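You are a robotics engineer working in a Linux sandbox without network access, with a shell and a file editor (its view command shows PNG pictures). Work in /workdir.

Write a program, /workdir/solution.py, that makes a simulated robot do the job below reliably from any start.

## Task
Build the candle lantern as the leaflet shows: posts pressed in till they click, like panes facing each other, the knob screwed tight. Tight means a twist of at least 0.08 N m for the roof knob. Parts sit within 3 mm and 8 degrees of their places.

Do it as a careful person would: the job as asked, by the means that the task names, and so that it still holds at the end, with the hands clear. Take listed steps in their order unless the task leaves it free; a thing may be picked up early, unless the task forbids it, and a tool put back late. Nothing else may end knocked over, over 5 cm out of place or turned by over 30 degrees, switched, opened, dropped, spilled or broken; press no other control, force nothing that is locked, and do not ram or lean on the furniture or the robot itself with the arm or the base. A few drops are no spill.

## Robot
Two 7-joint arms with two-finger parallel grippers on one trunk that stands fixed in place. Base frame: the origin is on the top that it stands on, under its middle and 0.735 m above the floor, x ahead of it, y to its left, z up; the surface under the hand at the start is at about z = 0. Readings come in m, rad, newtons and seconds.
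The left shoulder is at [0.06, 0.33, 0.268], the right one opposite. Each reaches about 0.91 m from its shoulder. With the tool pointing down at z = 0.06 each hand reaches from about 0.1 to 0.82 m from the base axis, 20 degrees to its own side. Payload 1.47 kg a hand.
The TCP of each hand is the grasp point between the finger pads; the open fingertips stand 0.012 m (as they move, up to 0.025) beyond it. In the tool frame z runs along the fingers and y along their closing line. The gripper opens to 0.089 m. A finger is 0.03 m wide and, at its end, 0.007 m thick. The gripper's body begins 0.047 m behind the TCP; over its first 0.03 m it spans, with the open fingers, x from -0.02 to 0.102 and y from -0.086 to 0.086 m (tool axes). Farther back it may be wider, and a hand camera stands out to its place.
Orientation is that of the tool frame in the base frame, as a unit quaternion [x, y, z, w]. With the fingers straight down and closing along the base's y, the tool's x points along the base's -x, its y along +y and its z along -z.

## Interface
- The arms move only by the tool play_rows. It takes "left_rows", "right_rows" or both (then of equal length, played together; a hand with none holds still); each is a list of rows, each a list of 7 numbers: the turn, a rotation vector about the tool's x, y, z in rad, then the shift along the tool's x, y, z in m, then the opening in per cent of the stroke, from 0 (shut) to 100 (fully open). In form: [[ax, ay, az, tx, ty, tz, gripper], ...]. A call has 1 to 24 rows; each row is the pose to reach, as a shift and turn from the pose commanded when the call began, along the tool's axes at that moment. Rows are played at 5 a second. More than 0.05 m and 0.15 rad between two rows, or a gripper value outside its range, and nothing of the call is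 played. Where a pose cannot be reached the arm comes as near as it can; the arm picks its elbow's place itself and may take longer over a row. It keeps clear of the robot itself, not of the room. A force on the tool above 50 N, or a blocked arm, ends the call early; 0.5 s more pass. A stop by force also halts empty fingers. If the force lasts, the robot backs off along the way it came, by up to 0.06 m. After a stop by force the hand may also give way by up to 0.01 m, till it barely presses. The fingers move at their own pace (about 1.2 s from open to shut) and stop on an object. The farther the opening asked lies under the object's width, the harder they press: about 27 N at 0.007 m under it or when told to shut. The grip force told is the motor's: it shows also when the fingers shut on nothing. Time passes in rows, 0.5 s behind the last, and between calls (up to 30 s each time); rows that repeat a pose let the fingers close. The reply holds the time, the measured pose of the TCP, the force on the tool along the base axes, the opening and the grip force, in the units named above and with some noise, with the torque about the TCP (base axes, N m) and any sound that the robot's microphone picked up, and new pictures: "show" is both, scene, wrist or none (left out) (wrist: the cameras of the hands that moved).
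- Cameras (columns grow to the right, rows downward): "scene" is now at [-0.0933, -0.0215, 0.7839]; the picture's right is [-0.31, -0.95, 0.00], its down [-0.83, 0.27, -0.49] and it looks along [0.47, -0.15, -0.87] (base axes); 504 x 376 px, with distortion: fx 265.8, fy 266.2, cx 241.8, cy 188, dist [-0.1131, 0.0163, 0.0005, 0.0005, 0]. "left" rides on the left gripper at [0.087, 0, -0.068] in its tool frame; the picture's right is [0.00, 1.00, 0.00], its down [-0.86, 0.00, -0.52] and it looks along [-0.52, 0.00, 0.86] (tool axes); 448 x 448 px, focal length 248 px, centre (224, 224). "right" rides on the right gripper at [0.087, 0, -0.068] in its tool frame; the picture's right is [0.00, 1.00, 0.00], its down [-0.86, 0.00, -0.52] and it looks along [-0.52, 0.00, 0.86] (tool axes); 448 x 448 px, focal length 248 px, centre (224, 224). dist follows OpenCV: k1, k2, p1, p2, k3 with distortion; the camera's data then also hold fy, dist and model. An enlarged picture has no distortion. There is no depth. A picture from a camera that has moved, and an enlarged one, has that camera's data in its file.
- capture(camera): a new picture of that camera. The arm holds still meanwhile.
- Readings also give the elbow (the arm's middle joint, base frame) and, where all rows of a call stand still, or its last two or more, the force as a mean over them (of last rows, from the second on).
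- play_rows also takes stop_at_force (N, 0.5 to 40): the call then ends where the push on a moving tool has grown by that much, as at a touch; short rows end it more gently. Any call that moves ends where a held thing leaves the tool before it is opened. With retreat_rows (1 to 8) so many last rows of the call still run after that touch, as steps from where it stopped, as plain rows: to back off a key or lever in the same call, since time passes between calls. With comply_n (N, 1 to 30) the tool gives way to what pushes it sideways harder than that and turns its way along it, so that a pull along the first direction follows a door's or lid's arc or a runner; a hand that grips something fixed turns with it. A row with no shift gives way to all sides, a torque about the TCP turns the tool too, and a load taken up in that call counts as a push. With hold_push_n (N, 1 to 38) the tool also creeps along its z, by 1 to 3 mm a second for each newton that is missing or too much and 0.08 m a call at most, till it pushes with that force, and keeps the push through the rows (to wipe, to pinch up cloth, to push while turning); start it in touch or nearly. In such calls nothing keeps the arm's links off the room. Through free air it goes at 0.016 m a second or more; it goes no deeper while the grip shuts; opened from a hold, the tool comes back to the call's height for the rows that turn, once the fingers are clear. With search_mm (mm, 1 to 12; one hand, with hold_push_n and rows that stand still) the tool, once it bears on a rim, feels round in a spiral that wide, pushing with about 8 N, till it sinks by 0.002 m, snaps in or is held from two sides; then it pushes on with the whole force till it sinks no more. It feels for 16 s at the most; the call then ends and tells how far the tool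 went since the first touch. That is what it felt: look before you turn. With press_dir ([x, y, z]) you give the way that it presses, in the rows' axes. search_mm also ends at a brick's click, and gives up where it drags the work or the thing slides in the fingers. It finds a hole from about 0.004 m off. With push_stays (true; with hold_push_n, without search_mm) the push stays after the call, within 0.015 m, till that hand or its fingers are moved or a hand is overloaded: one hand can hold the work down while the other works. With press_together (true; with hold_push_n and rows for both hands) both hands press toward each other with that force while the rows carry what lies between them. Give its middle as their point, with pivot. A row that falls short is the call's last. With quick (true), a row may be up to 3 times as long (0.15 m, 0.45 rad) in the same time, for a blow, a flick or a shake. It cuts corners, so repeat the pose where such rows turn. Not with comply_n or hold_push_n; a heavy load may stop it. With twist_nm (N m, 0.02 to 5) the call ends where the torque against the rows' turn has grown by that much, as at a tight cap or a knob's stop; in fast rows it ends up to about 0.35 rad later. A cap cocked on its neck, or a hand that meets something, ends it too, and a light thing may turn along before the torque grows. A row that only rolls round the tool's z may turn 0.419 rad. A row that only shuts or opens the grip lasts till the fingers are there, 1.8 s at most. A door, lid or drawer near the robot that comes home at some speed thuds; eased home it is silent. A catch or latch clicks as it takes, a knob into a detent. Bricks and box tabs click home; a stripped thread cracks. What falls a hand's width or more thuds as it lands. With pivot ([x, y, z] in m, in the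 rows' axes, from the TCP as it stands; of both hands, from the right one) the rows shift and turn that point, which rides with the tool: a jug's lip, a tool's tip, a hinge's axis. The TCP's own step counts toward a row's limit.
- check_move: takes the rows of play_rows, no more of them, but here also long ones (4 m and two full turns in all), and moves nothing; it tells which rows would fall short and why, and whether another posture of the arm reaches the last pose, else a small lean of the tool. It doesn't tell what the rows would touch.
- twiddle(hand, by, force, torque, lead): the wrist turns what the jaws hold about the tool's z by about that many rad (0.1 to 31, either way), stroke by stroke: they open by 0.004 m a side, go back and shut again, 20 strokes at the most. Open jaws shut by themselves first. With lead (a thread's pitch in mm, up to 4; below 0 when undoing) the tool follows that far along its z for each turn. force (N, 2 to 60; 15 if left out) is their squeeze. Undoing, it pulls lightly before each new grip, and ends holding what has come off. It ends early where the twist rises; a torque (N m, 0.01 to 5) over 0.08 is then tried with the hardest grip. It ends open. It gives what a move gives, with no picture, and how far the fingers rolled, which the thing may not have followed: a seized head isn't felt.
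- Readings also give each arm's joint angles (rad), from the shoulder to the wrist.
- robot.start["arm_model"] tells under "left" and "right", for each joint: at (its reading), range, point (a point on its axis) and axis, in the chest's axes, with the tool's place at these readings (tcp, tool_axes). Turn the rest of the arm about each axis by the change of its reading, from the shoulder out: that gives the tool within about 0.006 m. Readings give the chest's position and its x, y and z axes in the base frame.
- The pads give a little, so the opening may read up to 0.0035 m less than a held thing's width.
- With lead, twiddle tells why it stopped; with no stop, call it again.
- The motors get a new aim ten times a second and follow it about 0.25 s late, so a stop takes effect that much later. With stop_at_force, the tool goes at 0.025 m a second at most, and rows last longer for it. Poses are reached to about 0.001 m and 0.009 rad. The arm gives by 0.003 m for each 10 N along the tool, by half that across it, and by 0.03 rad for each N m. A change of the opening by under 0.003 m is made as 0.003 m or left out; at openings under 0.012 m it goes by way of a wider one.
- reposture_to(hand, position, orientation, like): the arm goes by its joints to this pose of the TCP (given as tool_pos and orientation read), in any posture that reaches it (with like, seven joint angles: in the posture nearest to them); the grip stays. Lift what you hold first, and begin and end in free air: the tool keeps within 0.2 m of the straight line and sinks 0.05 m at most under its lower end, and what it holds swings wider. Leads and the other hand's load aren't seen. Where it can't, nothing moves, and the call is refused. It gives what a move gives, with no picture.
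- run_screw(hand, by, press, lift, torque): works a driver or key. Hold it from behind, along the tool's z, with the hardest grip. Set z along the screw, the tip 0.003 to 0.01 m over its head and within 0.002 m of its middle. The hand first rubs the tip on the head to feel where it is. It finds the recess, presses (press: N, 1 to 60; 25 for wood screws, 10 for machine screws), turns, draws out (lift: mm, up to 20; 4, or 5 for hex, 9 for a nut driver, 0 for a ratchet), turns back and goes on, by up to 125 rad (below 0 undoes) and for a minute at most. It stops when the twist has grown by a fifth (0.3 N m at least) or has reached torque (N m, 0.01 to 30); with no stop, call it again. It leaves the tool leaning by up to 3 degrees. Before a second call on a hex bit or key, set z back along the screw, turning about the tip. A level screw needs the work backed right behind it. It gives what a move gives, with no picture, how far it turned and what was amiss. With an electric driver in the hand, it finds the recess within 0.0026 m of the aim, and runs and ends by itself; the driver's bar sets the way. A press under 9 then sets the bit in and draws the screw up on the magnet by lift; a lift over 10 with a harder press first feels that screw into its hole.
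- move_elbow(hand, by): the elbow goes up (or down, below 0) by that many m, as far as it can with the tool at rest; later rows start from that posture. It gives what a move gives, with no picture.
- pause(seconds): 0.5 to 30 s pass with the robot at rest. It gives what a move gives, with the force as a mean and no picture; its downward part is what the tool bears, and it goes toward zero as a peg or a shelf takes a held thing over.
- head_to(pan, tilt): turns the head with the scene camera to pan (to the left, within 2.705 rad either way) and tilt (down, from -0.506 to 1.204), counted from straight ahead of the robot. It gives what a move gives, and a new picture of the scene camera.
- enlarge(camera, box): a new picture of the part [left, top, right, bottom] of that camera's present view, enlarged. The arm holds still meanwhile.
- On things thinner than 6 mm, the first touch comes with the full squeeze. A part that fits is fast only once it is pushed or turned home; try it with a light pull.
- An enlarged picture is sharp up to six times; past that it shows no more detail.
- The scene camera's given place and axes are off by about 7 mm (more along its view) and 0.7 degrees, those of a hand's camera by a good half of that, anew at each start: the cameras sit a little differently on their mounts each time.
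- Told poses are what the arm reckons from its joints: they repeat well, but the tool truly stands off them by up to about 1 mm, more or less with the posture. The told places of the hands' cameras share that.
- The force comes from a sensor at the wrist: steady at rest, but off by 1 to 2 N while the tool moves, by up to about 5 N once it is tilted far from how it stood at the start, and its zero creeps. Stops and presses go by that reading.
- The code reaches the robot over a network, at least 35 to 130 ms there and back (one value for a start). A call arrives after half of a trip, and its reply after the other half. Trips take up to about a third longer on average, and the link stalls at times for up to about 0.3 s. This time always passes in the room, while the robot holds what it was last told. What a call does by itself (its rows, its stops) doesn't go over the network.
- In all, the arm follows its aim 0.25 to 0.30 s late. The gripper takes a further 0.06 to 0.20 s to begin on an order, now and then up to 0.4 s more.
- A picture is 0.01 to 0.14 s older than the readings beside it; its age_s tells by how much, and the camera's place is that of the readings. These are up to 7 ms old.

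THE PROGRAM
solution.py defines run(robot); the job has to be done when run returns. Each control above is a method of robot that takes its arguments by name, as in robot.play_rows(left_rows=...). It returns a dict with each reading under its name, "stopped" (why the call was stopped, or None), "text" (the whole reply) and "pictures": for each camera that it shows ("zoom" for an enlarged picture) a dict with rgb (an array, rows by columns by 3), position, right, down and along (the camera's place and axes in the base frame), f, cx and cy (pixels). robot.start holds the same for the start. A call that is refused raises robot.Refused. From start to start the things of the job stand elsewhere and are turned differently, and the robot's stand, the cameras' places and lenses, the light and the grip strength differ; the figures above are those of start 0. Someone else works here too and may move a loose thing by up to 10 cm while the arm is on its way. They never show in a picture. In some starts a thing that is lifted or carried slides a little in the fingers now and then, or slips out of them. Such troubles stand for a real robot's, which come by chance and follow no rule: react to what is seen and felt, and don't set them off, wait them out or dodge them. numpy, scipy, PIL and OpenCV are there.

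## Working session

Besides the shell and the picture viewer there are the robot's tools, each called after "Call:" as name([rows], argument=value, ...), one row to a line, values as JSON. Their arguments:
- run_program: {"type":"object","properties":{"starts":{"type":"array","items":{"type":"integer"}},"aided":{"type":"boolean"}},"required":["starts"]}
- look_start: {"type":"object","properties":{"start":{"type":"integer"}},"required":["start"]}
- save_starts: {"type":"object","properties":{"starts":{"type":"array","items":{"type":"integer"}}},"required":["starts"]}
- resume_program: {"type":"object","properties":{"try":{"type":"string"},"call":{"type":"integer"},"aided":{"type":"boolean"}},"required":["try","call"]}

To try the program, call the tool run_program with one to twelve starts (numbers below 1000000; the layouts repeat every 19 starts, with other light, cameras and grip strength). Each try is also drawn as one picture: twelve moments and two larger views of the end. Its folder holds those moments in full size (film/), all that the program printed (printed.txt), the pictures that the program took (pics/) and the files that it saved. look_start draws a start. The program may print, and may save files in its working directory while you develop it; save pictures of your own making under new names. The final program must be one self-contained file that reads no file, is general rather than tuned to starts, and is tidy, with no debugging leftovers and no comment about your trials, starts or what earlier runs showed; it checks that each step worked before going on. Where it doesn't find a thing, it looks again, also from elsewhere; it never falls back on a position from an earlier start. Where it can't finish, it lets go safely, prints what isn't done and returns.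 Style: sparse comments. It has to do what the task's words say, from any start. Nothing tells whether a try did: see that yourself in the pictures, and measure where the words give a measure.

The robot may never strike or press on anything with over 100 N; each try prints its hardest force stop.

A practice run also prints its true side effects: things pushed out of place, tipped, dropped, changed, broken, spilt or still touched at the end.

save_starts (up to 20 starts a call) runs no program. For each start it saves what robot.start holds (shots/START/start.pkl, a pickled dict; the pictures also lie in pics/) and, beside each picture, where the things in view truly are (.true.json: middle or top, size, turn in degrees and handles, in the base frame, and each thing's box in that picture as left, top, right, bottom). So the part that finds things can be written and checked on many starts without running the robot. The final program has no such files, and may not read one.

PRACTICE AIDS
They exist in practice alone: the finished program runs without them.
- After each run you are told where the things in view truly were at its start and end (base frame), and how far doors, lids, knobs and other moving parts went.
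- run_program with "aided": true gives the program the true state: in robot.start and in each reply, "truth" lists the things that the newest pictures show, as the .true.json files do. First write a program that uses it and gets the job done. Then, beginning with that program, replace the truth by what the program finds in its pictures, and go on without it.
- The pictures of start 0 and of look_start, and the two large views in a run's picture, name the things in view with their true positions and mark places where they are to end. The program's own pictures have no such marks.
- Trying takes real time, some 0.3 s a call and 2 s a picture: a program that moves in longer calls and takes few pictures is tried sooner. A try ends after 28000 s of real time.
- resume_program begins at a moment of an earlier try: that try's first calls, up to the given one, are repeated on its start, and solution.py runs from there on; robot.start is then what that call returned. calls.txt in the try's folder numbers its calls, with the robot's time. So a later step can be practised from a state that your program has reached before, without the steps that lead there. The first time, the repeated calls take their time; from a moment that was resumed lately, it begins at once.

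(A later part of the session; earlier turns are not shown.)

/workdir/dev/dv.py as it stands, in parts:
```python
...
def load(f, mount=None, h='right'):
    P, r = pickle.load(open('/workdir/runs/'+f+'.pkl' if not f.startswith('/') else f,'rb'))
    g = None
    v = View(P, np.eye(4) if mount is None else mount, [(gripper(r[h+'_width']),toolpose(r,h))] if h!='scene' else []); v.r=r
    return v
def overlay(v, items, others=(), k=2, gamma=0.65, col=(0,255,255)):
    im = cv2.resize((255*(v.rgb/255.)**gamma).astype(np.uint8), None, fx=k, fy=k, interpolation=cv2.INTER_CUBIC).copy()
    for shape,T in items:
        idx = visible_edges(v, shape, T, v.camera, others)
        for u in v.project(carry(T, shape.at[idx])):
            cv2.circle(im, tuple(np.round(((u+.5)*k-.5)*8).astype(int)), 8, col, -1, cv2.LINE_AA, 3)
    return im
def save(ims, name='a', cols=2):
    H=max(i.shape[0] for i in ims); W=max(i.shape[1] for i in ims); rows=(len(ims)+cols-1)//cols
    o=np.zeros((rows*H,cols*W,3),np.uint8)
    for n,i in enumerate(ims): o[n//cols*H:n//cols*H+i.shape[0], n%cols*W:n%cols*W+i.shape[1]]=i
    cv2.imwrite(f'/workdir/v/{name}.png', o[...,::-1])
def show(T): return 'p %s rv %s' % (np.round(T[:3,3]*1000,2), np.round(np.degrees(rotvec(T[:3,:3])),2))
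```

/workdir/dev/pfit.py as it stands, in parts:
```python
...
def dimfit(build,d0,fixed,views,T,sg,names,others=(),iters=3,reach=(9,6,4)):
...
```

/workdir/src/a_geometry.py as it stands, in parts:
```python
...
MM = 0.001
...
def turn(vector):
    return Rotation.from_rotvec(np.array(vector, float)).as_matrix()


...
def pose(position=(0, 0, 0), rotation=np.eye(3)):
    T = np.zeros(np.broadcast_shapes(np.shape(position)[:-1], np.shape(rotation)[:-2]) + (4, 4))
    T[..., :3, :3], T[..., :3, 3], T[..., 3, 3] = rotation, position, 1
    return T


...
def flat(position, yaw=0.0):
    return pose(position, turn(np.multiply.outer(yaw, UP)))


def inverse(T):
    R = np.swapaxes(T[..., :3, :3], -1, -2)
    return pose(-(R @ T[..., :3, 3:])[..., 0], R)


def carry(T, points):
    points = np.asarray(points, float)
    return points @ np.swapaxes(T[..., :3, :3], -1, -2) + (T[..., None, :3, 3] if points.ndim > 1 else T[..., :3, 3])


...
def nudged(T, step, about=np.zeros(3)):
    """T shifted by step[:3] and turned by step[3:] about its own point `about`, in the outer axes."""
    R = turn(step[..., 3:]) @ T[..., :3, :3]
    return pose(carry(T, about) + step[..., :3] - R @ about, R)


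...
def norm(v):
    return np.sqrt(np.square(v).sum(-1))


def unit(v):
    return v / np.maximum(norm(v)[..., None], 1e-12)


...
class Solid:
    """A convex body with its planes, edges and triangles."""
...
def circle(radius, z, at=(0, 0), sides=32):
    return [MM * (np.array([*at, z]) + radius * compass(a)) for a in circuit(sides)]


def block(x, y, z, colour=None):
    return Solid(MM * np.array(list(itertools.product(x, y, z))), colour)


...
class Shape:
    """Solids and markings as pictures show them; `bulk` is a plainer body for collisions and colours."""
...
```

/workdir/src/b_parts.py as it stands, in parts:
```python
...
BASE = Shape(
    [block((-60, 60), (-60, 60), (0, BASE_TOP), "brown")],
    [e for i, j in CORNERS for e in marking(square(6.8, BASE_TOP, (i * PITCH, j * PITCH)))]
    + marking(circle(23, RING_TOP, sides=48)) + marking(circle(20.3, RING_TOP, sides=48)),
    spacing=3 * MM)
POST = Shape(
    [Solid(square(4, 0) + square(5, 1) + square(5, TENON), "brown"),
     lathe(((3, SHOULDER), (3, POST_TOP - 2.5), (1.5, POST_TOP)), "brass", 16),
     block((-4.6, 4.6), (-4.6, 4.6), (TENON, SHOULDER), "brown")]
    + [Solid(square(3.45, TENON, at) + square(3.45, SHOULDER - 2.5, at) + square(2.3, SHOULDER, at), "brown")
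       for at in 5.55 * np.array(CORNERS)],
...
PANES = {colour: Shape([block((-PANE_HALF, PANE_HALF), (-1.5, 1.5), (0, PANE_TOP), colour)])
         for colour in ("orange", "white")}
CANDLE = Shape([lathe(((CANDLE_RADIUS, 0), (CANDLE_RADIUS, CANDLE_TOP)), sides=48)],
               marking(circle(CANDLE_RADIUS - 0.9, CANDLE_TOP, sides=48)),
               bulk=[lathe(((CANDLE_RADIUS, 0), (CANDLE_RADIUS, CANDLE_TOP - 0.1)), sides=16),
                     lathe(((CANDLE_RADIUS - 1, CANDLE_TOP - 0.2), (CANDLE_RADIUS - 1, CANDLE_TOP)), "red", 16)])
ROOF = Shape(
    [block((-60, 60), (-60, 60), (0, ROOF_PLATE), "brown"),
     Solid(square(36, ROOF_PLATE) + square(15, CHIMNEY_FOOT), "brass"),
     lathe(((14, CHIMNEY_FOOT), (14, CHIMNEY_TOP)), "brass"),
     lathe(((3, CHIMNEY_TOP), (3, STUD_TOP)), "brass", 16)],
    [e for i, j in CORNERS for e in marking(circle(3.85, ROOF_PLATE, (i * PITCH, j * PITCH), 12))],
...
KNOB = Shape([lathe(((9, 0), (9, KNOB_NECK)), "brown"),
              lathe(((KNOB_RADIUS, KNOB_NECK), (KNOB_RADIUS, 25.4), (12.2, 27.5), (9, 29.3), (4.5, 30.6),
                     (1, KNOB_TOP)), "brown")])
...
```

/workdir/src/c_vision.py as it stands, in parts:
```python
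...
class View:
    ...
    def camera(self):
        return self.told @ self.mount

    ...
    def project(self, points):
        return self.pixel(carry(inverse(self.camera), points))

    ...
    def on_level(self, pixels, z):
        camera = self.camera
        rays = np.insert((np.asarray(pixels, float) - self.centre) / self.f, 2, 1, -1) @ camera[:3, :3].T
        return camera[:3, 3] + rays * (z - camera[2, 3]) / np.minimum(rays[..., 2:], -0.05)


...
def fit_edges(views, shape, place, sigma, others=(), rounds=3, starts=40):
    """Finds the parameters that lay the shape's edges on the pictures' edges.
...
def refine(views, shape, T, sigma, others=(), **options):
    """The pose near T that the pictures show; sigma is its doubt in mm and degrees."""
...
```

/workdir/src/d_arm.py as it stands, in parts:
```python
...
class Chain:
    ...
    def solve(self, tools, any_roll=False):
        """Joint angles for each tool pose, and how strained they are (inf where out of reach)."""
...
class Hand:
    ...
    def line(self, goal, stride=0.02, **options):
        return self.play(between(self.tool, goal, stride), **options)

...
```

Call:
run_program(starts=[0,7,8,11,15,18,1,17], aided=true)

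```text
start 0: the program ran to its end; ended at 110 s after 66 calls; force stops 0; side effects: none; picture: runs/012_start0/film.png
truly, at the start (base frame, m): red candle middle [0.385, -0.05, 0.018], turned 0.0 degrees; orange lantern pane middle [0.67, -0.092, 0.059], turned 0.0 degrees; orange lantern pane middle [0.785, 0.038, 0.059], turned 0.0 degrees; white lantern pane middle [0.785, -0.092, 0.059], turned 0.0 degrees; white lantern pane middle [0.67, 0.038, 0.059], turned 0.0 degrees; lantern roof middle [0.25, -0.08, 0.035], turned 0.0 degrees; lantern post middle [0.21, 0.055, 0.071], turned 0.0 degrees; lantern post middle [0.27, 0.055, 0.071], turned 0.0 degrees; lantern post middle [0.33, 0.055, 0.071], turned 0.0 degrees; lantern post middle [0.39, 0.055, 0.071], turned 0.0 degrees; roof knob middle [0.375, -0.13, 0.025], turned 0.0 degrees; lantern base middle [0.51, -0.03, 0.022], turned 0.0 degrees; green work board middle [0.51, -0.02, 0.014], turned 0.0 degrees
truly, at the end (base frame, m): red candle middle [0.385, -0.05, 0.018], turned 0.0 degrees; orange lantern pane middle [0.67, -0.092, 0.059], turned 0.0 degrees; orange lantern pane middle [0.785, 0.038, 0.059], turned 0.0 degrees; white lantern pane middle [0.785, -0.092, 0.059], turned 0.0 degrees; white lantern pane middle [0.67, 0.038, 0.059], turned 0.0 degrees; lantern roof middle [0.25, -0.08, 0.035], turned 0.0 degrees; lantern post middle [0.21, 0.055, 0.071], turned 0.0 degrees; lantern post middle [0.27, 0.055, 0.071], turned 0.0 degrees; lantern post middle [0.33, 0.055, 0.071], turned 0.0 degrees; lantern post middle [0.39, 0.055, 0.071], turned 0.0 degrees; roof knob middle [0.375, -0.13, 0.025], turned 0.0 degrees
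[-0.002 -0.336  0.559]
[0.004 0.33  0.56 ]
[-0.002 -0.34   0.559]

start 7: the program ran to its end; ended at 109 s after 66 calls; force stops 0; side effects: none; picture: runs/012_start7/film.png
truly, at the start (base frame, m): red candle middle [0.257, 0.142, 0.014], turned -175.0 degrees; orange lantern pane middle [0.62, -0.092, 0.059], turned 0.0 degrees; orange lantern pane middle [0.735, 0.038, 0.059], turned 0.0 degrees; white lantern pane middle [0.735, -0.092, 0.059], turned 0.0 degrees; white lantern pane middle [0.62, 0.038, 0.059], turned 0.0 degrees; lantern roof middle [0.2, -0.08, 0.035], turned 0.0 degrees; lantern post middle [0.16, 0.055, 0.071], turned 0.0 degrees; lantern post middle [0.22, 0.055, 0.071], turned 0.0 degrees; lantern post middle [0.28, 0.055, 0.071], turned 0.0 degrees; lantern post middle [0.34, 0.055, 0.071], turned 0.0 degrees; roof knob middle [0.325, -0.13, 0.025], turned 0.0 degrees; lantern base middle [0.46, -0.03, 0.022], turned 0.0 degrees; green work board middle [0.46, -0.02, 0.014], turned 0.0 degrees; lantern leaflet middle [0.758, 0.26, 0.133], turned 4.0 degrees
truly, at the end (base frame, m): red candle middle [0.257, 0.142, 0.014], turned -175.0 degrees; orange lantern pane middle [0.62, -0.092, 0.059], turned 0.0 degrees; white lantern pane middle [0.735, -0.092, 0.059], turned 0.0 degrees; white lantern pane middle [0.62, 0.038, 0.059], turned 0.0 degrees; lantern roof middle [0.2, -0.08, 0.035], turned 0.0 degrees; lantern post middle [0.16, 0.055, 0.071], turned 0.0 degrees; lantern post middle [0.22, 0.055, 0.071], turned 0.0 degrees; lantern post middle [0.28, 0.055, 0.071], turned 0.0 degrees; lantern post middle [0.34, 0.055, 0.071], turned 0.0 degrees; roof knob middle [0.325, -0.13, 0.025], turned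 0.0 degrees
[-0.003 -0.342  0.559]
[0.003 0.331 0.56 ]
[-0.003 -0.348  0.558]

start 8: the program ran to its end; ended at 100 s after 62 calls; force stops 0; side effects: none; picture: runs/012_start8/film.png
truly, at the start (base frame, m): red candle middle [0.144, 0.14, 0.014], turned 89.0 degrees; orange lantern pane middle [0.62, -0.092, 0.059], turned 0.0 degrees; orange lantern pane middle [0.735, 0.038, 0.059], turned 0.0 degrees; white lantern pane middle [0.735, -0.092, 0.059], turned 0.0 degrees; white lantern pane middle [0.62, 0.038, 0.059], turned 0.0 degrees; lantern roof middle [0.2, -0.08, 0.035], turned 0.0 degrees; lantern post middle [0.16, 0.055, 0.071], turned 0.0 degrees; lantern post middle [0.22, 0.055, 0.071], turned 0.0 degrees; lantern post middle [0.28, 0.055, 0.071], turned 0.0 degrees; lantern post middle [0.34, 0.055, 0.071], turned 0.0 degrees; roof knob middle [0.325, -0.13, 0.025], turned 0.0 degrees; lantern base middle [0.46, -0.03, 0.022], turned 0.0 degrees; green work board middle [0.46, -0.02, 0.014], turned 0.0 degrees
truly, at the end (base frame, m): red candle middle [0.144, 0.14, 0.014], turned 89.0 degrees; orange lantern pane middle [0.62, -0.092, 0.059], turned 0.0 degrees; white lantern pane middle [0.735, -0.092, 0.059], turned 0.0 degrees; white lantern pane middle [0.62, 0.038, 0.059], turned 0.0 degrees; lantern roof middle [0.2, -0.08, 0.035], turned 0.0 degrees; lantern post middle [0.16, 0.055, 0.071], turned 0.0 degrees; lantern post middle [0.22, 0.055, 0.071], turned 0.0 degrees; lantern post middle [0.28, 0.055, 0.071], turned 0.0 degrees; lantern post middle [0.34, 0.055, 0.071], turned 0.0 degrees; roof knob middle [0.325, -0.13, 0.025], turned 0.0 degrees
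[-0.001 -0.34   0.559]
[0.002 0.331 0.56 ]
[-0.002 -0.342  0.559]

start 11: the program ran to its end; ended at 100 s after 62 calls; force stops 0; side effects: none; picture: runs/012_start11/film.png
truly, at the start (base frame, m): red candle middle [0.335, -0.05, 0.018], turned 0.0 degrees; orange lantern pane middle [0.62, -0.092, 0.059], turned 0.0 degrees; orange lantern pane middle [0.735, 0.038, 0.059], turned 0.0 degrees; white lantern pane middle [0.735, -0.092, 0.059], turned 0.0 degrees; white lantern pane middle [0.62, 0.038, 0.059], turned 0.0 degrees; lantern roof middle [0.2, -0.08, 0.035], turned 0.0 degrees; lantern post middle [0.16, 0.055, 0.071], turned 0.0 degrees; lantern post middle [0.22, 0.055, 0.071], turned 0.0 degrees; lantern post middle [0.28, 0.055, 0.071], turned 0.0 degrees; lantern post middle [0.34, 0.055, 0.071], turned 0.0 degrees; roof knob middle [0.439, 0.207, 0.014], turned -161.0 degrees; lantern base middle [0.46, -0.03, 0.022], turned 0.0 degrees; green work board middle [0.46, -0.02, 0.014], turned 0.0 degrees
truly, at the end (base frame, m): red candle middle [0.335, -0.05, 0.018], turned 0.0 degrees; orange lantern pane middle [0.62, -0.092, 0.059], turned 0.0 degrees; white lantern pane middle [0.735, -0.092, 0.059], turned 0.0 degrees; white lantern pane middle [0.62, 0.038, 0.059], turned 0.0 degrees; lantern roof middle [0.2, -0.08, 0.035], turned 0.0 degrees; lantern post middle [0.16, 0.055, 0.071], turned 0.0 degrees; lantern post middle [0.22, 0.055, 0.071], turned 0.0 degrees; lantern post middle [0.28, 0.055, 0.071], turned 0.0 degrees; lantern post middle [0.34, 0.055, 0.071], turned 0.0 degrees; roof knob middle [0.439, 0.207, 0.014], turned -161.0 degrees
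[-0.014 -0.368  0.554]
[-0.006  0.348  0.558]
[ 0.007 -0.321  0.561]

start 15: the program ran to its end; ended at 110 s after 66 calls; force stops 0; side effects: none; picture: runs/012_start15/film.png
truly, at the start (base frame, m): red candle middle [0.539, 0.121, 0.018], turned -87.0 degrees; orange lantern pane middle [0.62, -0.092, 0.059], turned 0.0 degrees; orange lantern pane middle [0.735, 0.038, 0.059], turned 0.0 degrees; white lantern pane middle [0.735, -0.092, 0.059], turned 0.0 degrees; white lantern pane middle [0.62, 0.038, 0.059], turned 0.0 degrees; lantern roof middle [0.2, -0.08, 0.035], turned 0.0 degrees; lantern post middle [0.16, 0.055, 0.071], turned 0.0 degrees; lantern post middle [0.22, 0.055, 0.071], turned 0.0 degrees; lantern post middle [0.28, 0.055, 0.071], turned 0.0 degrees; lantern post middle [0.34, 0.055, 0.071], turned 0.0 degrees; roof knob middle [0.325, -0.13, 0.025], turned 0.0 degrees; lantern base middle [0.46, -0.03, 0.022], turned 0.0 degrees; green work board middle [0.46, -0.02, 0.014], turned 0.0 degrees
truly, at the end (base frame, m): red candle middle [0.539, 0.121, 0.018], turned -87.0 degrees; orange lantern pane middle [0.62, -0.092, 0.059], turned 0.0 degrees; white lantern pane middle [0.735, -0.092, 0.059], turned 0.0 degrees; white lantern pane middle [0.62, 0.038, 0.059], turned 0.0 degrees; lantern roof middle [0.2, -0.08, 0.035], turned 0.0 degrees; lantern post middle [0.16, 0.055, 0.071], turned 0.0 degrees; lantern post middle [0.22, 0.055, 0.071], turned 0.0 degrees; lantern post middle [0.28, 0.055, 0.071], turned 0.0 degrees; lantern post middle [0.34, 0.055, 0.071], turned 0.0 degrees; roof knob middle [0.325, -0.13, 0.025], turned 0.0 degrees
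[-0.003 -0.341  0.559]
[0.006 0.324 0.561]
[-0.002 -0.345  0.559]

start 18: the program ran to its end; ended at 99 s after 62 calls; force stops 0; side effects: none; picture: runs/012_start18/film.png
truly, at the start (base frame, m): red candle middle [0.335, -0.05, 0.018], turned 0.0 degrees; orange lantern pane middle [0.62, -0.092, 0.059], turned 0.0 degrees; orange lantern pane middle [0.735, 0.038, 0.059], turned 0.0 degrees; white lantern pane middle [0.735, -0.092, 0.059], turned 0.0 degrees; white lantern pane middle [0.62, 0.038, 0.059], turned 0.0 degrees; lantern roof middle [0.338, 0.156, 0.033], turned -6.0 degrees; lantern post middle [0.16, 0.055, 0.071], turned 0.0 degrees; lantern post middle [0.22, 0.055, 0.071], turned 0.0 degrees; lantern post middle [0.28, 0.055, 0.071], turned 0.0 degrees; lantern post middle [0.34, 0.055, 0.071], turned 0.0 degrees; roof knob middle [0.325, -0.13, 0.025], turned 0.0 degrees; lantern base middle [0.46, -0.03, 0.022], turned 0.0 degrees; green work board middle [0.46, -0.02, 0.014], turned 0.0 degrees
truly, at the end (base frame, m): red candle middle [0.335, -0.05, 0.018], turned 0.0 degrees; orange lantern pane middle [0.62, -0.092, 0.059], turned 0.0 degrees; orange lantern pane middle [0.735, 0.038, 0.059], turned 0.0 degrees; white lantern pane middle [0.735, -0.092, 0.059], turned 0.0 degrees; white lantern pane middle [0.62, 0.038, 0.059], turned 0.0 degrees; lantern roof middle [0.338, 0.156, 0.033], turned -6.0 degrees; lantern post middle [0.16, 0.055, 0.071], turned 0.0 degrees; lantern post middle [0.22, 0.055, 0.071], turned 0.0 degrees; lantern post middle [0.28, 0.055, 0.071], turned 0.0 degrees; lantern post middle [0.34, 0.055, 0.071], turned 0.0 degrees; roof knob middle [0.325, -0.13, 0.025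], turned 0.0 degrees
[-0.003 -0.343  0.559]
[0.002 0.331 0.56 ]
[-0.005 -0.348  0.558]

start 1: the program ran to its end; ended at 97 s after 60 calls; force stops 0; side effects: none; picture: runs/012_start1/film.png
truly, at the start (base frame, m): red candle middle [0.207, 0.115, 0.018], turned -81.0 degrees; orange lantern pane middle [0.62, -0.092, 0.059], turned 0.0 degrees; orange lantern pane middle [0.735, 0.038, 0.059], turned 0.0 degrees; white lantern pane middle [0.735, -0.092, 0.059], turned 0.0 degrees; white lantern pane middle [0.62, 0.038, 0.059], turned 0.0 degrees; lantern roof middle [0.2, -0.08, 0.035], turned 0.0 degrees; lantern post middle [0.16, 0.055, 0.071], turned 0.0 degrees; lantern post middle [0.22, 0.055, 0.071], turned 0.0 degrees; lantern post middle [0.28, 0.055, 0.071], turned 0.0 degrees; lantern post middle [0.34, 0.055, 0.071], turned 0.0 degrees; roof knob middle [0.359, 0.186, 0.016], turned -4.0 degrees; lantern base middle [0.46, -0.03, 0.022], turned 0.0 degrees; green work board middle [0.46, -0.02, 0.014], turned 0.0 degrees; lantern leaflet middle [0.751, 0.265, 0.133], turned 1.0 degrees
truly, at the end (base frame, m): red candle middle [0.207, 0.115, 0.018], turned -81.0 degrees; orange lantern pane middle [0.62, -0.092, 0.059], turned 0.0 degrees; white lantern pane middle [0.735, -0.092, 0.059], turned 0.0 degrees; white lantern pane middle [0.62, 0.038, 0.059], turned 0.0 degrees; lantern roof middle [0.2, -0.08, 0.035], turned 0.0 degrees; lantern post middle [0.16, 0.055, 0.071], turned 0.0 degrees; lantern post middle [0.22, 0.055, 0.071], turned 0.0 degrees; lantern post middle [0.28, 0.055, 0.071], turned 0.0 degrees; lantern post middle [0.34, 0.055, 0.071], turned 0.0 degrees; roof knob middle [0.359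, 0.186, 0.016], turned -4.0 degrees
[-0.001 -0.34   0.559]
[-0.01   0.36   0.556]
[-0.002 -0.344  0.559]

start 17: the program ran to its end; ended at 110 s after 66 calls; force stops 0; side effects: none; picture: runs/012_start17/film.png
truly, at the start (base frame, m): red candle middle [0.412, 0.137, 0.015], turned -24.0 degrees; orange lantern pane middle [0.62, -0.092, 0.059], turned 0.0 degrees; orange lantern pane middle [0.735, 0.038, 0.059], turned 0.0 degrees; white lantern pane middle [0.735, -0.092, 0.059], turned 0.0 degrees; white lantern pane middle [0.62, 0.038, 0.059], turned 0.0 degrees; lantern roof middle [0.2, -0.08, 0.035], turned 0.0 degrees; lantern post middle [0.16, 0.055, 0.071], turned 0.0 degrees; lantern post middle [0.22, 0.055, 0.071], turned 0.0 degrees; lantern post middle [0.28, 0.055, 0.071], turned 0.0 degrees; lantern post middle [0.34, 0.055, 0.071], turned 0.0 degrees; roof knob middle [0.299, 0.113, 0.025], turned -108.0 degrees; lantern base middle [0.46, -0.03, 0.022], turned 0.0 degrees; green work board middle [0.46, -0.02, 0.014], turned 0.0 degrees; lantern leaflet middle [0.81, 0.269, 0.133], turned 2.0 degrees
truly, at the end (base frame, m): red candle middle [0.412, 0.137, 0.015], turned -24.0 degrees; orange lantern pane middle [0.62, -0.092, 0.059], turned 0.0 degrees; white lantern pane middle [0.735, -0.092, 0.059], turned 0.0 degrees; white lantern pane middle [0.62, 0.038, 0.059], turned 0.0 degrees; lantern roof middle [0.2, -0.08, 0.035], turned 0.0 degrees; lantern post middle [0.16, 0.055, 0.071], turned 0.0 degrees; lantern post middle [0.22, 0.055, 0.071], turned 0.0 degrees; lantern post middle [0.28, 0.055, 0.071], turned 0.0 degrees; lantern post middle [0.34, 0.055, 0.071], turned 0.0 degrees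; roof knob middle [0.299, 0.113, 0.025], turned -108.0 degrees
[-0.005 -0.343  0.558]
[0.005 0.33  0.561]
[-0.003 -0.347  0.558]
```

```bash
cd /workdir/dev && cat > data.py <<'E'
from dv import *
RUNS={13:'011_start13',**{n:'012_start%d'%n for n in (0,7,8,11,15,18,1,17)}}
def truth(n):
    out={}
    for cam in ('scene','left','right'):
        for t in __import__('json').load(open(f'/workdir/shots/{n%19}/pics/000_{cam}.true.json'))['things']: out[(t['name'],tuple(np.round(t['centre'],2)))]=t
    return list(out.values())
def views(n,kind,M):
    return [load(f'{RUNS[n]}/{h}_{kind}{k}',M[h],h) for h in M for k in range(3 if kind=='s' else 5)]
def calibrate(V,B,M):
    for sg,r in (([.004]*3+[.01]+[.005]*3+[.008]*3,4),([.001]*3+[.003]+[.001]*3+[.002]*3,3)):
        x,s=fit_edges(V,BASE,lambda x,v:(nudged(B,np.r_[x[:3],0,0,x[3]]),v.camera@pose(x[4:7],turn(x[7:]))),sg,rounds=r)
        B=nudged(B,np.r_[x[:3],0,0,x[3]]); M[:]=M@pose(x[4:7],turn(x[7:]))
    return B,s
if __name__=='__main__':
    cal={}
    for n in RUNS:
        M={h:np.eye(4) for h in ('left','right')}
        for h in M:
            t=time.time(); B,s=calibrate(views(n,'c',{h:M[h]}),flat([0.46+0.05*(n==0)+0.003,-0.034,0.009]),M[h]); print(n,h,show(B),show(M[h]),round(s,2),round(time.time()-t,1))
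        cal[n]=M
    pickle.dump(cal,open('cal.pkl','wb'))
    save([v.rgb for v in views(13,'s',M)+views(17,'s',M)],cols=4)
E
python3 data.py
```

```text
13 left p [459.93 -30.56   9.7 ] rv [0.   0.   0.15] p [-1.57  3.31 -1.22] rv [-0.24 -0.16  0.01] 0.61 0.4
13 right p [460.29 -30.46   8.79] rv [ 0.    0.   -0.05] p [-2.15 -2.62  4.54] rv [0.42 0.38 0.01] 0.58 0.4
0 left p [510.84 -29.4    8.55] rv [0.   0.   0.05] p [1.43 1.24 0.5 ] rv [ 0.43 -0.19  0.16] 0.59 0.3
0 right p [510.01 -30.25   9.58] rv [ 0.    0.   -0.11] p [ 1.23  0.04 -5.77] rv [-0.27 -0.04 -0.15] 0.64 0.3
7 left p [460.5  -30.44   8.81] rv [ 0.    0.   -0.09] p [-4.21 -0.73 -9.84] rv [ 0.07  0.02 -0.02] 0.58 0.4
7 right p [460.36 -30.66   8.53] rv [ 0.    0.   -0.09] p [ 0.05 -3.34 -3.02] rv [-0.2  -0.12 -0.15] 0.61 0.4
8 left p [459.55 -30.5    8.74] rv [0.   0.   0.01] p [0.57 0.86 0.26] rv [0.03 0.25 0.05] 0.62 0.4
8 right p [460.21 -29.8    9.27] rv [ 0.    0.   -0.06] p [ 6.08  0.12 -1.3 ] rv [-0.35  0.17  0.  ] 0.63 0.4
11 left p [460.14 -30.03   9.02] rv [ 0.    0.   -0.03] p [-2.22 -0.25 -8.9 ] rv [-0.42  0.01  0.05] 0.59 0.4
11 right p [460.  -29.9   9.1] rv [ 0.    0.   -0.08] p [ 2.   -1.3   5.63] rv [-0.02  0.22  0.04] 0.6 0.4
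15 left p [462.29 -32.13   8.51] rv [0.   0.   0.06] p [ 1.06 -0.49  5.55] rv [-0.25 -0.02 -0.02] 0.34 0.4
15 right p [459.61 -30.87  10.22] rv [0.   0.   0.02] p [-0.26 -2.1  -7.38] rv [-0.08 -0.03 -0.1 ] 0.58 0.4
18 left p [460.05 -31.05   9.  ] rv [ 0.    0.   -0.06] p [ 0.89 -2.   -2.21] rv [ 0.36 -0.05 -0.03] 0.65 0.4
18 right p [460.45 -30.62   8.46] rv [0.   0.   0.14] p [-2.71 -0.56 -7.49] rv [-0.48  0.16  0.11] 0.58 0.4
1 left p [460.24 -29.92   8.96] rv [0.   0.   0.11] p [ 0.27 -1.89 -2.38] rv [-0.06  0.18  0.07] 0.52 0.4
1 right p [459.88 -29.61   8.84] rv [0.   0.   0.12] p [ 2.59 -1.93  0.48] rv [-0.04  0.01 -0.03] 0.57 0.4
17 left p [460.   -30.36   9.49] rv [ 0.    0.   -0.23] p [-3.03 -2.3  -1.85] rv [-0.04 -0.09 -0.14] 0.58 0.4
17 right p [460.04 -30.33   8.39] rv [0.   0.   0.07] p [-1.68 -3.12 -4.01] rv [ 0.24 -0.28  0.11] 0.6 0.4
```

View /workdir/v/a.png

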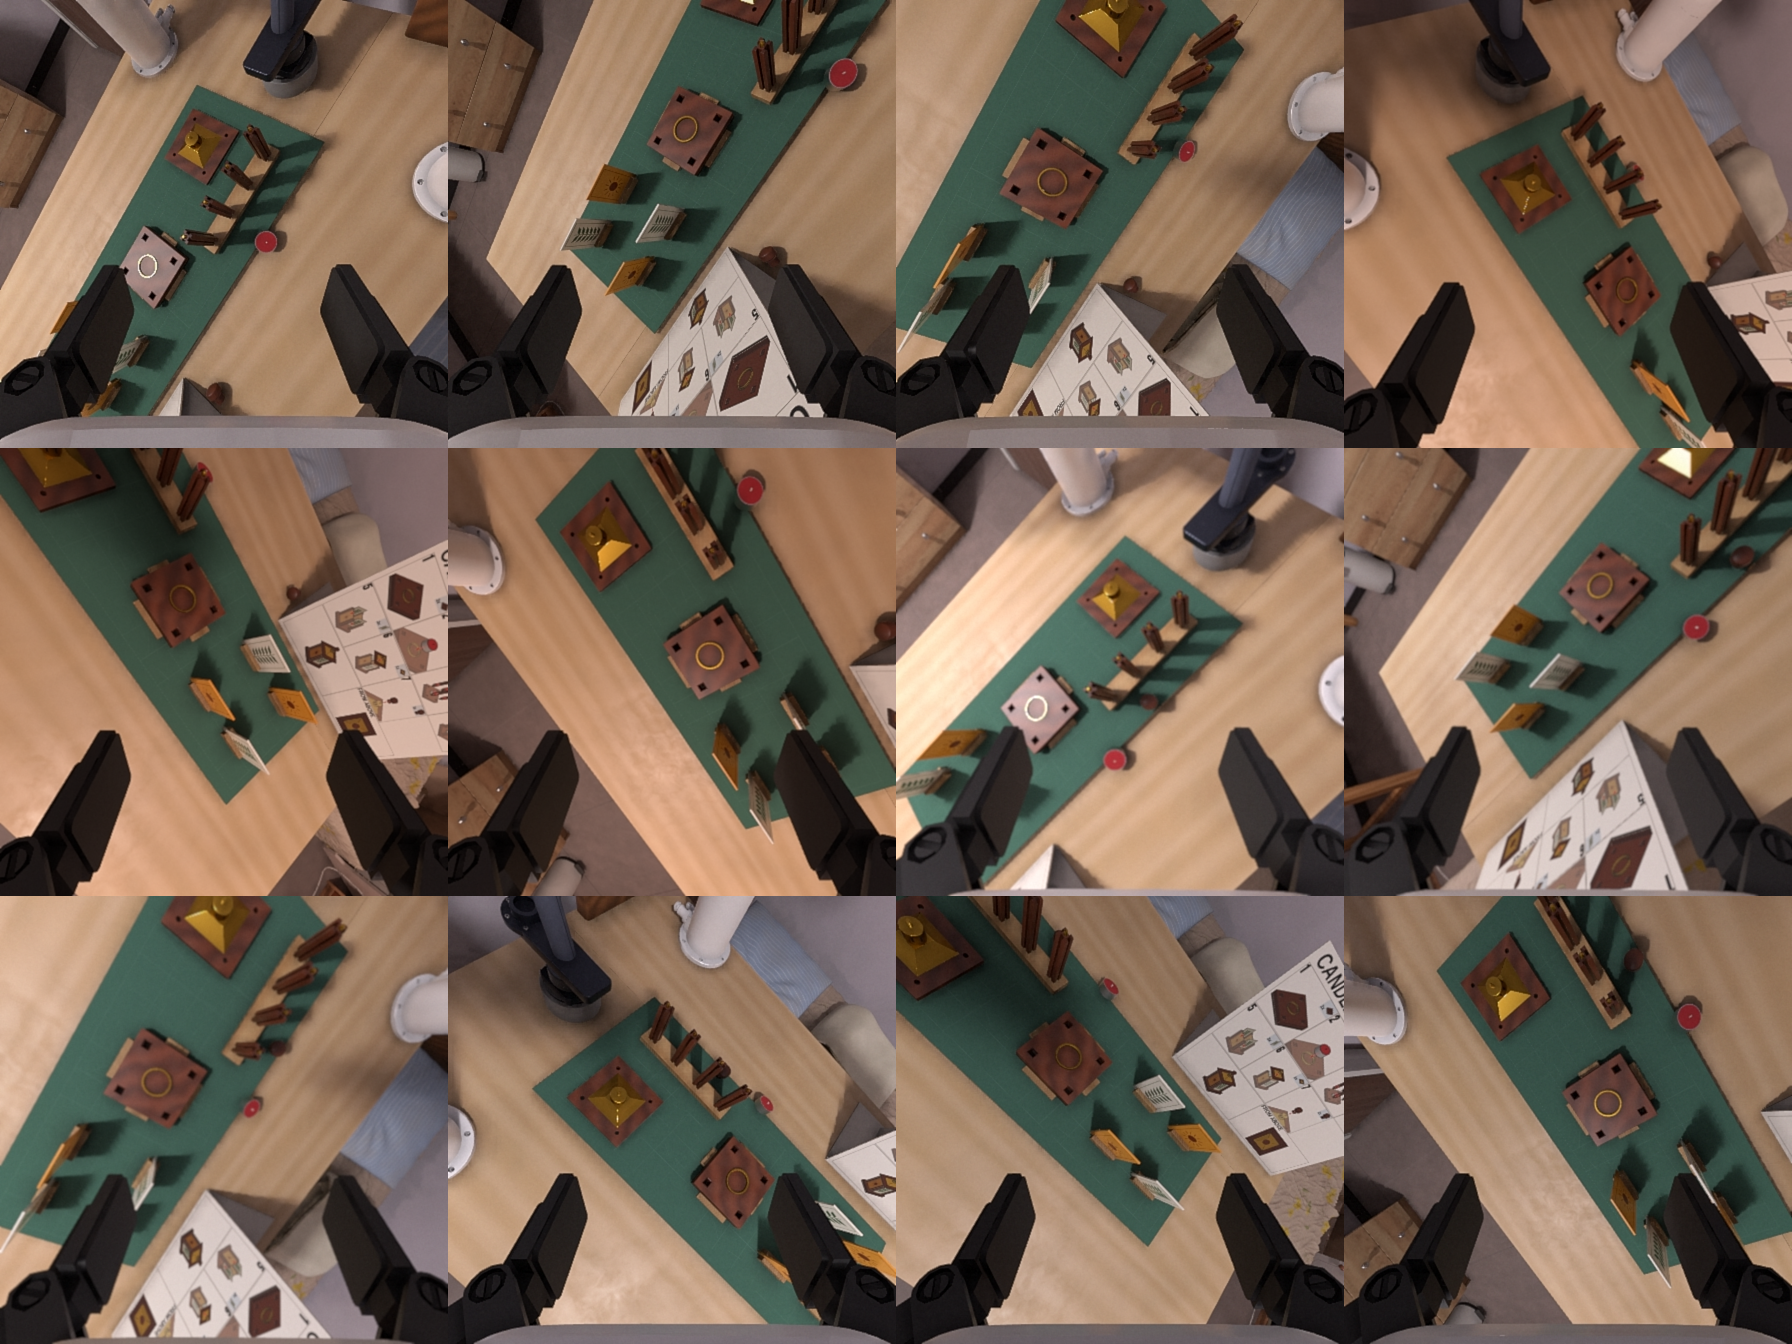

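```bash
cd /workdir/dev && cat > t8.py <<'E'
from data import *
from pfit import dimfit
cal=pickle.load(open('cal.pkl','rb'))
for n in RUNS:
    print(n,[(t['centre'],t['yaw'],t['size'],t['tilt']) for t in truth(n) if 'leaf' in t['name']])
def tri(obs):
    A=np.zeros((3,3)); b=np.zeros(3)
    for v,u in obs:
        C=v.camera; d=unit(C[:3,:3]@np.r_[(np.array(u)-v.centre)/v.f,1]); P=np.eye(3)-np.outer(d,d); A+=P; b+=P@C[:3,3]
    return np.linalg.solve(A,b)
V=views(13,'s',cal[13]); W=views(17,'s',cal[17])
print('mast corner',tri([(V[0],(269,78)),(V[3],(1548-1344,75))]),tri([(V[0],(246,66)),(V[3],(1530-1344,85))]))
print('leaflet near bottom',tri([(W[1],(1622-1344,721-448)),(W[2],(208,1191-896)),(W[4],(1175-896,1054-896))]), W[4].on_level([1334-896,941-896],0.265))
def leaf(y0,y1,h,L): return Shape([Solid(MM*np.array([(x,y+dy,z+dz) for x in (-L,L) for y,z in ((y0,1),(y1,h)) for dy,dz in ((0,0),(1.8,-0.9))]),'white')],spacing=8*MM)
T=flat([0.81,0.269,0],np.radians(2)); S=leaf(-96.5,40,265,210)
T2,s=refine(W,S,T,[5,5,5,2,0.1,1]); print(show(T2),s)
ims=[overlay(v,[(S,T2)],k=1.5) for v in (W[1],W[4],W[2])]
M=np.load('M1.npy')
P=[load('009_start1/postb%d'%i,M) for i in range(5)]+[load('009_start1/wide%d'%i,M) for i in (2,3)]
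rack=lambda a,b,h:Shape([block((-a,a),(-b,b),(0,h))],spacing=5*MM)
S,Ts=dimfit(rack,[108,17,18],[],P,flat([0.25,0.055,0.009]),[1,1,1,0,0,0.2],['a','b','h'],reach=(14,6,4)); ims.append(overlay(P[2],[(S,Ts[2])],k=1.5))
P=[load('009_start1/paneb%d'%i,M) for i in range(4)]+[load('006_start1/pane0_1',M)]
S,Ts=dimfit(rack,[28,7,14],[],P,flat([0.62,-0.092,0.009]),[1,1,1,0,0,0.2],['a','b','h'],reach=(14,6,4)); ims+=[overlay(P[k],[(S,Ts[k])],k=1.5) for k in (2,4)]
save(ims,cols=3)
E
python3 t8.py
```

```text
13 []
0 []
7 [([0.758, 0.26, 0.133], 4.0, [0.42, 0.193, 0.265], 0)]
8 []
11 []
15 []
18 []
1 [([0.751, 0.265, 0.133], 1.0, [0.42, 0.193, 0.265], 0)]
17 [([0.81, 0.269, 0.133], 2.0, [0.42, 0.193, 0.265], 0)]
mast corner [0.0711 0.0221 0.0956] [ 0.0748 -0.0185  0.1032]
leaflet near bottom [0.6031 0.1687 0.0144] [0.6056 0.3283 0.265 ]
p [809.32 267.04   1.75] rv [-2.23  0.02  1.67] 0.7093764543533325
{'a': 110.64, 'b': 18.21, 'h': 13.47} p [249.62  55.46   9.06] rv [ 0.    0.   -0.01] med 0.26
{'a': 30.12, 'b': 6.37, 'h': 20.76} p [620.24 -93.83   4.47] rv [0.   0.   0.03] med 0.34
```

View /workdir/v/a.png

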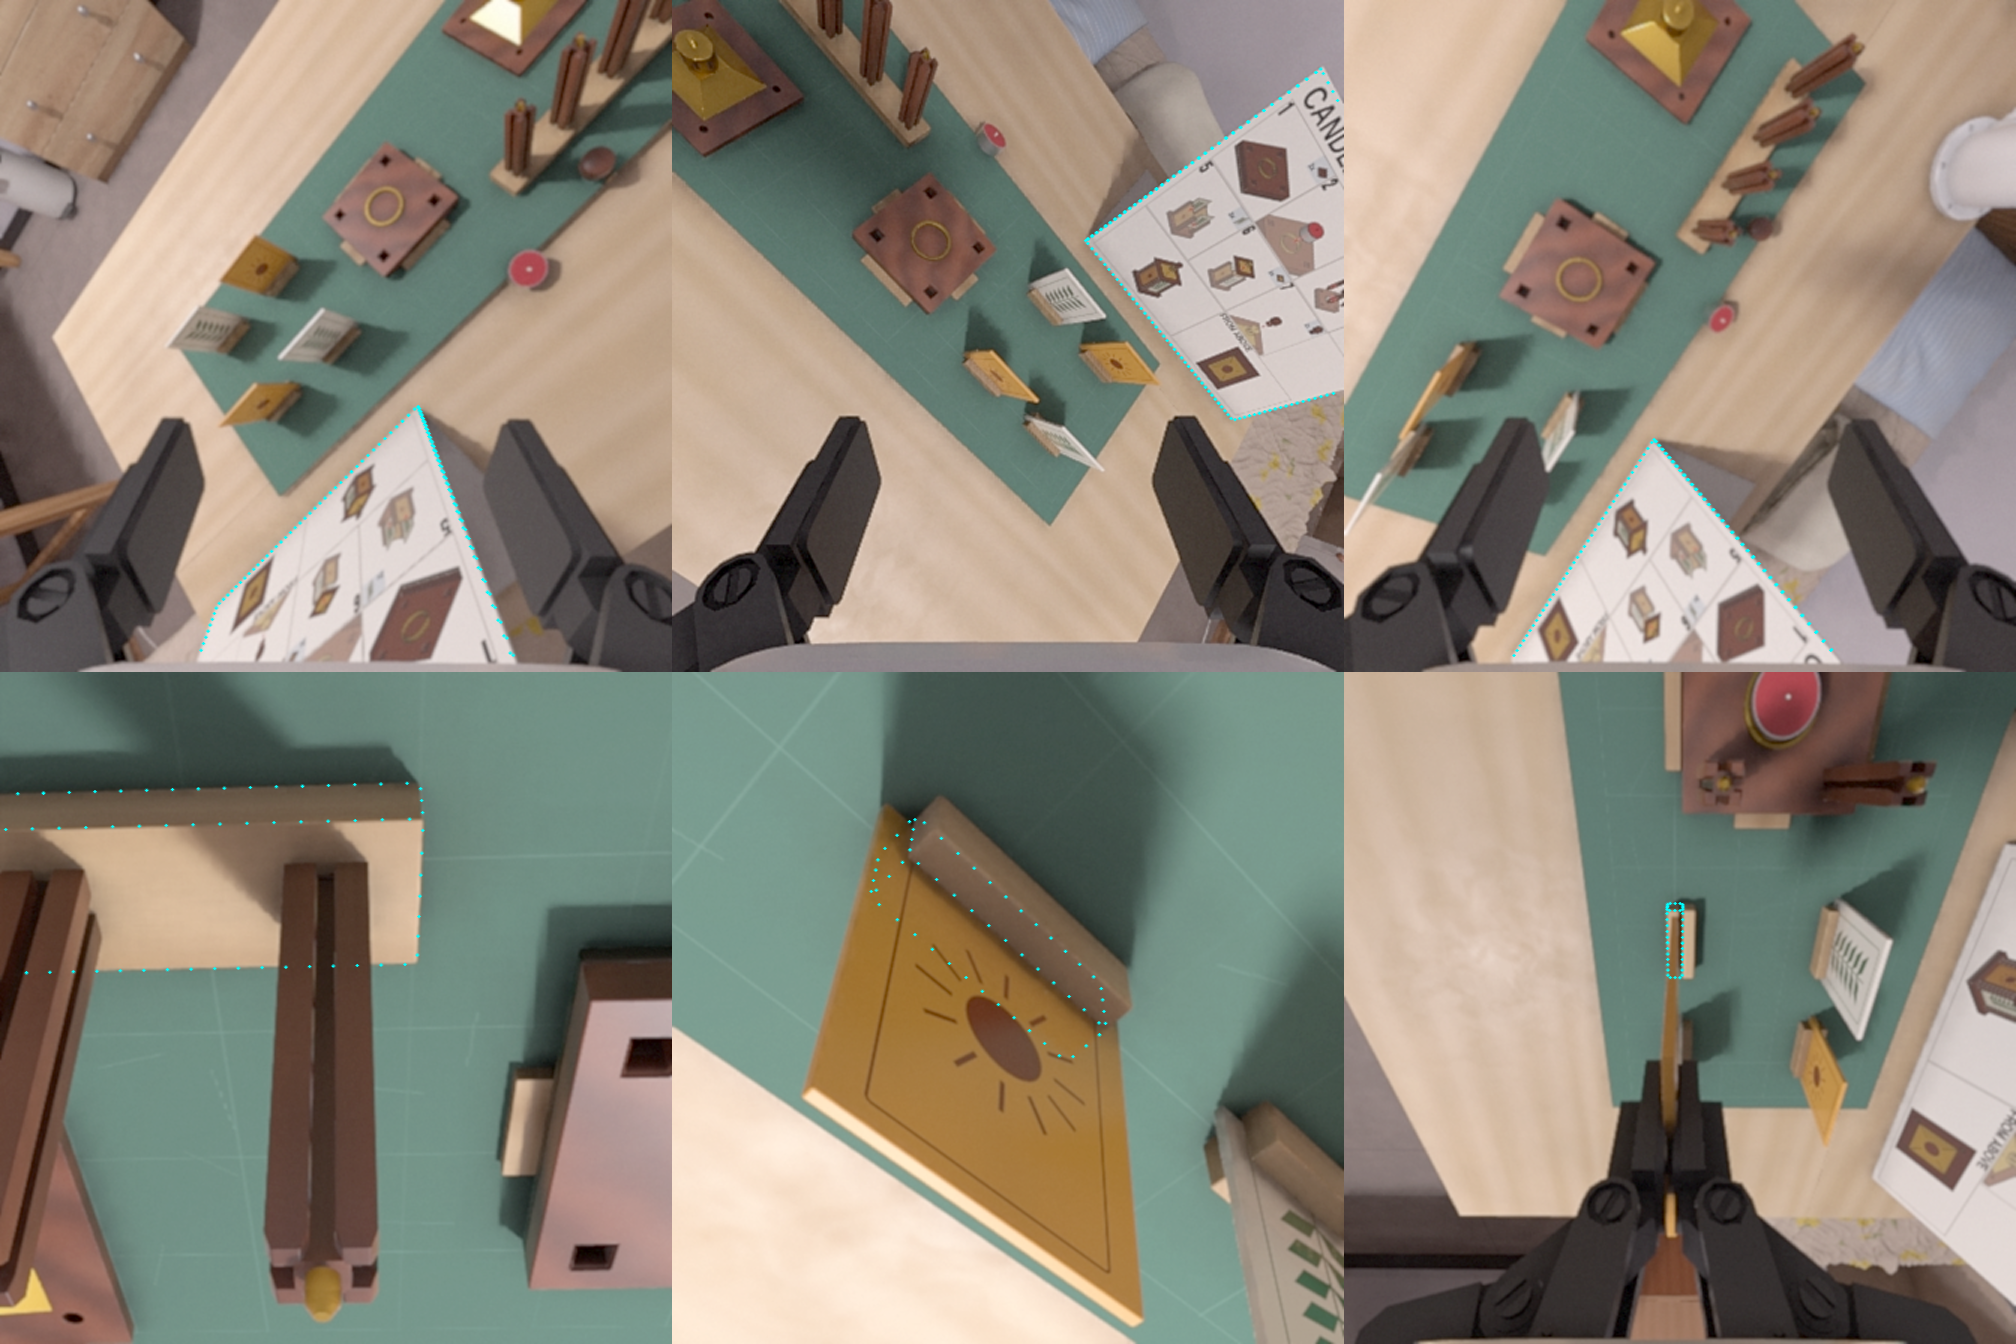

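```bash
cd /workdir/dev && cat >> data.py <<'E'
SHEET=[(x,y+dy,z+dz) for x in (-210,210) for y,z in ((-96.5,5),(51,264)) for dy,dz in ((0,0),(1.8,-0.9))]
def world(n):
    out=[]
    for t in truth(n):
        nm=t['name']; c=np.array(t['centre']); yaw=np.radians(t['yaw'])
        sh={'red candle':CANDLE,'orange lantern pane':PANES['orange'],'white lantern pane':PANES['white'],'lantern roof':ROOF,'lantern post':POST,'roof knob':KNOB,'lantern base':BASE}.get(nm)
        if sh is None: continue
        out.append((nm,sh,flat(c-[0,0,t['size'][2]/2],yaw),t['tilt']))
    return out
E
cat > t9.py <<'E'
from data import *
cal=pickle.load(open('cal.pkl','rb'))
BOARD=block((-370,370),(-150,150),(0,9),'green')
names=['green','wood','brown','base','red','brass','orange','white']; D={k:[] for k in names}
for n in RUNS:
    if n==15: continue
    W=world(n); dx=0.05*(n==0)
    for h in ('left','right'):
        V=views(n,'s',{h:cal[n][h]})+views(n,'c',{h:cal[n][h]})
        g=np.concatenate([v.soft.reshape(-1,3) for v in V[:3]]); g=g[(g[:,1]>1.15*g[:,0])&(g[:,1]>40)&(g[:,1]>0.95*g[:,2])]; g=np.median(np.log(g/g[:,1:2]),0); 
        w=[]
        for v in V:
            lab=np.full((448,448),-1,np.int16)
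            def fill(pts,k):
                u=v.project(pts); 
                if carry(inverse(v.camera),pts)[:,2].min()<0.01: return
                cv2.fillConvexPoly(lab,cv2.convexHull(np.clip(u,-5000,5000).round().astype(np.int32)),k)
            for x in np.arange(0.16,0.55,0.05):
                for y in np.arange(-0.3,0.3,0.05): fill(np.array([[x+dx+a,y+b,0] for a in(0,.05) for b in (0,.05)]),1)
            for x in np.arange(0.09,0.8,0.0925): fill(np.array([[x+dx+a,b,z] for a in(0,.0925) for b in (-.17,.13) for z in (0,.009)]),-1)
            for x in np.arange(0.09,0.8,0.0925): fill(np.array([[x+dx+a,b,.009] for a in(0,.0925) for b in (-.165,.125)]),0)
            fill(carry(flat([0.25+dx,0.055,0.009]),block((-112,112),(-20,20),(0,15)).points),-1); fill(carry(flat([0.46+dx,-0.03,0.009]),block((-72,72),(-72,72),(0,15)).points),-1)
            fill(carry(flat([0.76+dx,0.26,0]),block((-250,210),(-110,110),(0,0.01)).points),-1)
            for nm,sh,T,tilt in sorted(W,key=lambda w:-norm(w[2][:3,3]-v.camera[:3,3])):
                for s in sh.bulk: fill(carry(T,s.points),-1 if tilt>3 or s.colour is None else 3 if nm=='lantern base' or (nm=='lantern roof' and s.colour=='brown') else names.index(s.colour))
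                if 'pane' in nm: fill(carry(T,block((-32,32),(-11,11),(0,20)).points),-1)
                if tilt>3: fill(carry(T,block((-25,25),(-25,25),(0,30)).points),-1)
                if nm=='lantern base': fill(carry(T,np.array(circle(25,25)+circle(25,20))),-1)
            G,Tt=v.covers[0]
            for s in G.solids[1:]: fill(carry(Tt,s.points),-1)
            if v.f<300: lab[370:]=-1
            for k,nm in enumerate(names):
                m=cv2.erode((lab==k).astype(np.uint8),np.ones((5,5)))>0; p=v.soft[m]
                if len(p): p=p[np.random.permutation(len(p))[:400]]; D[nm].append(np.c_[p,np.tile(g,(len(p),1)),np.full(len(p),v.f)])
                if nm=='wood' and len(p) and v.f<300: w.append(p)
        w=np.concatenate(w); print(n,h,'green',g[[0,2]],'wood',np.median(np.log(w/w[:,1:2]),0)[[0,2]],np.median(w[:,1]))
D={k:np.concatenate(v) for k,v in D.items()}; pickle.dump(D,open('col.pkl','wb'))
cols=dict(green=(0,200,0),wood=(230,200,140),brown=(150,70,30),base=(255,120,200),red=(255,0,0),brass=(255,255,0),orange=(255,140,0),white=(120,200,255))
ims=[]
g0=np.median(D['green'][:,3:6],0); print(g0)
for mode in range(2):
    im=np.zeros((900,900,3),np.uint8)
    for a in np.arange(-2,2.01,0.25):
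        cv2.line(im,(int((a+1)*350),0),(int((a+1)*350),900),(50,50,50)); cv2.putText(im,'%.2f'%a,(int((a+1)*350),12),0,.4,(255,255,255))
        y=int((0.5-a)*350) if mode==0 else int((a+2)*220); cv2.line(im,(0,y),(900,y),(50,50,50)); cv2.putText(im,'%.2f'%a if mode==0 else '%d'%np.exp(5.6-(a+2)),(0,y),0,.4,(255,255,255))
    P=[]
    for k,d in D.items():
        d=d[np.random.permutation(len(d))[:6000]]; L=np.log(d[:,:3]+4)-(d[:,3:6]-g0)
        P+=[(int((l[0]-l[1]+1)*350),int((0.5-(l[2]-l[1]))*350) if mode==0 else int((5.6-l[1])*220),cols[k]) for l in L]
    for i in np.random.permutation(len(P)):
        x,y,c=P[i]
        if 0<=x<900 and 0<=y<900: im[y,x]=c
    ims.append(im)
save(ims)
E
python3 t9.py
```

```text
13 left green [-0.3509 -0.1591] wood [ 0.2259 -0.2537] 132.89175
13 right green [-0.2632 -0.2046] wood [ 0.3079 -0.2998] 126.17101
0 left green [-0.3423 -0.1544] wood [ 0.2182 -0.2503] 159.32086
0 right green [-0.3785 -0.148 ] wood [ 0.2152 -0.2514] 118.99677
7 left green [-0.3709 -0.1401] wood [ 0.1995 -0.2331] 140.76166
7 right green [-0.3566 -0.1532] wood [ 0.2236 -0.2507] 132.09958
8 left green [-0.3243 -0.1755] wood [ 0.2405 -0.2658] 146.65381
8 right green [-0.3826 -0.154 ] wood [ 0.1998 -0.2553] 133.24483
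11 left green [-0.3449 -0.1356] wood [ 0.2233 -0.2328] 138.96736
11 right green [-0.3162 -0.1458] wood [ 0.257  -0.2445] 133.5591
18 left green [-0.3915 -0.1011] wood [ 0.1742 -0.1878] 165.72931
18 right green [-0.3687 -0.1183] wood [ 0.2057 -0.2147] 146.86488
1 left green [-0.2845 -0.1698] wood [ 0.2756 -0.2585] 144.6513
1 right green [-0.3706 -0.125 ] wood [ 0.2126 -0.2276] 132.7074
17 left green [-0.3526 -0.1264] wood [ 0.214  -0.2176] 160.74124
17 right green [-0.3688 -0.1263] wood [ 0.2141 -0.2292] 134.25368
[-0.3546  0.     -0.1469]
```

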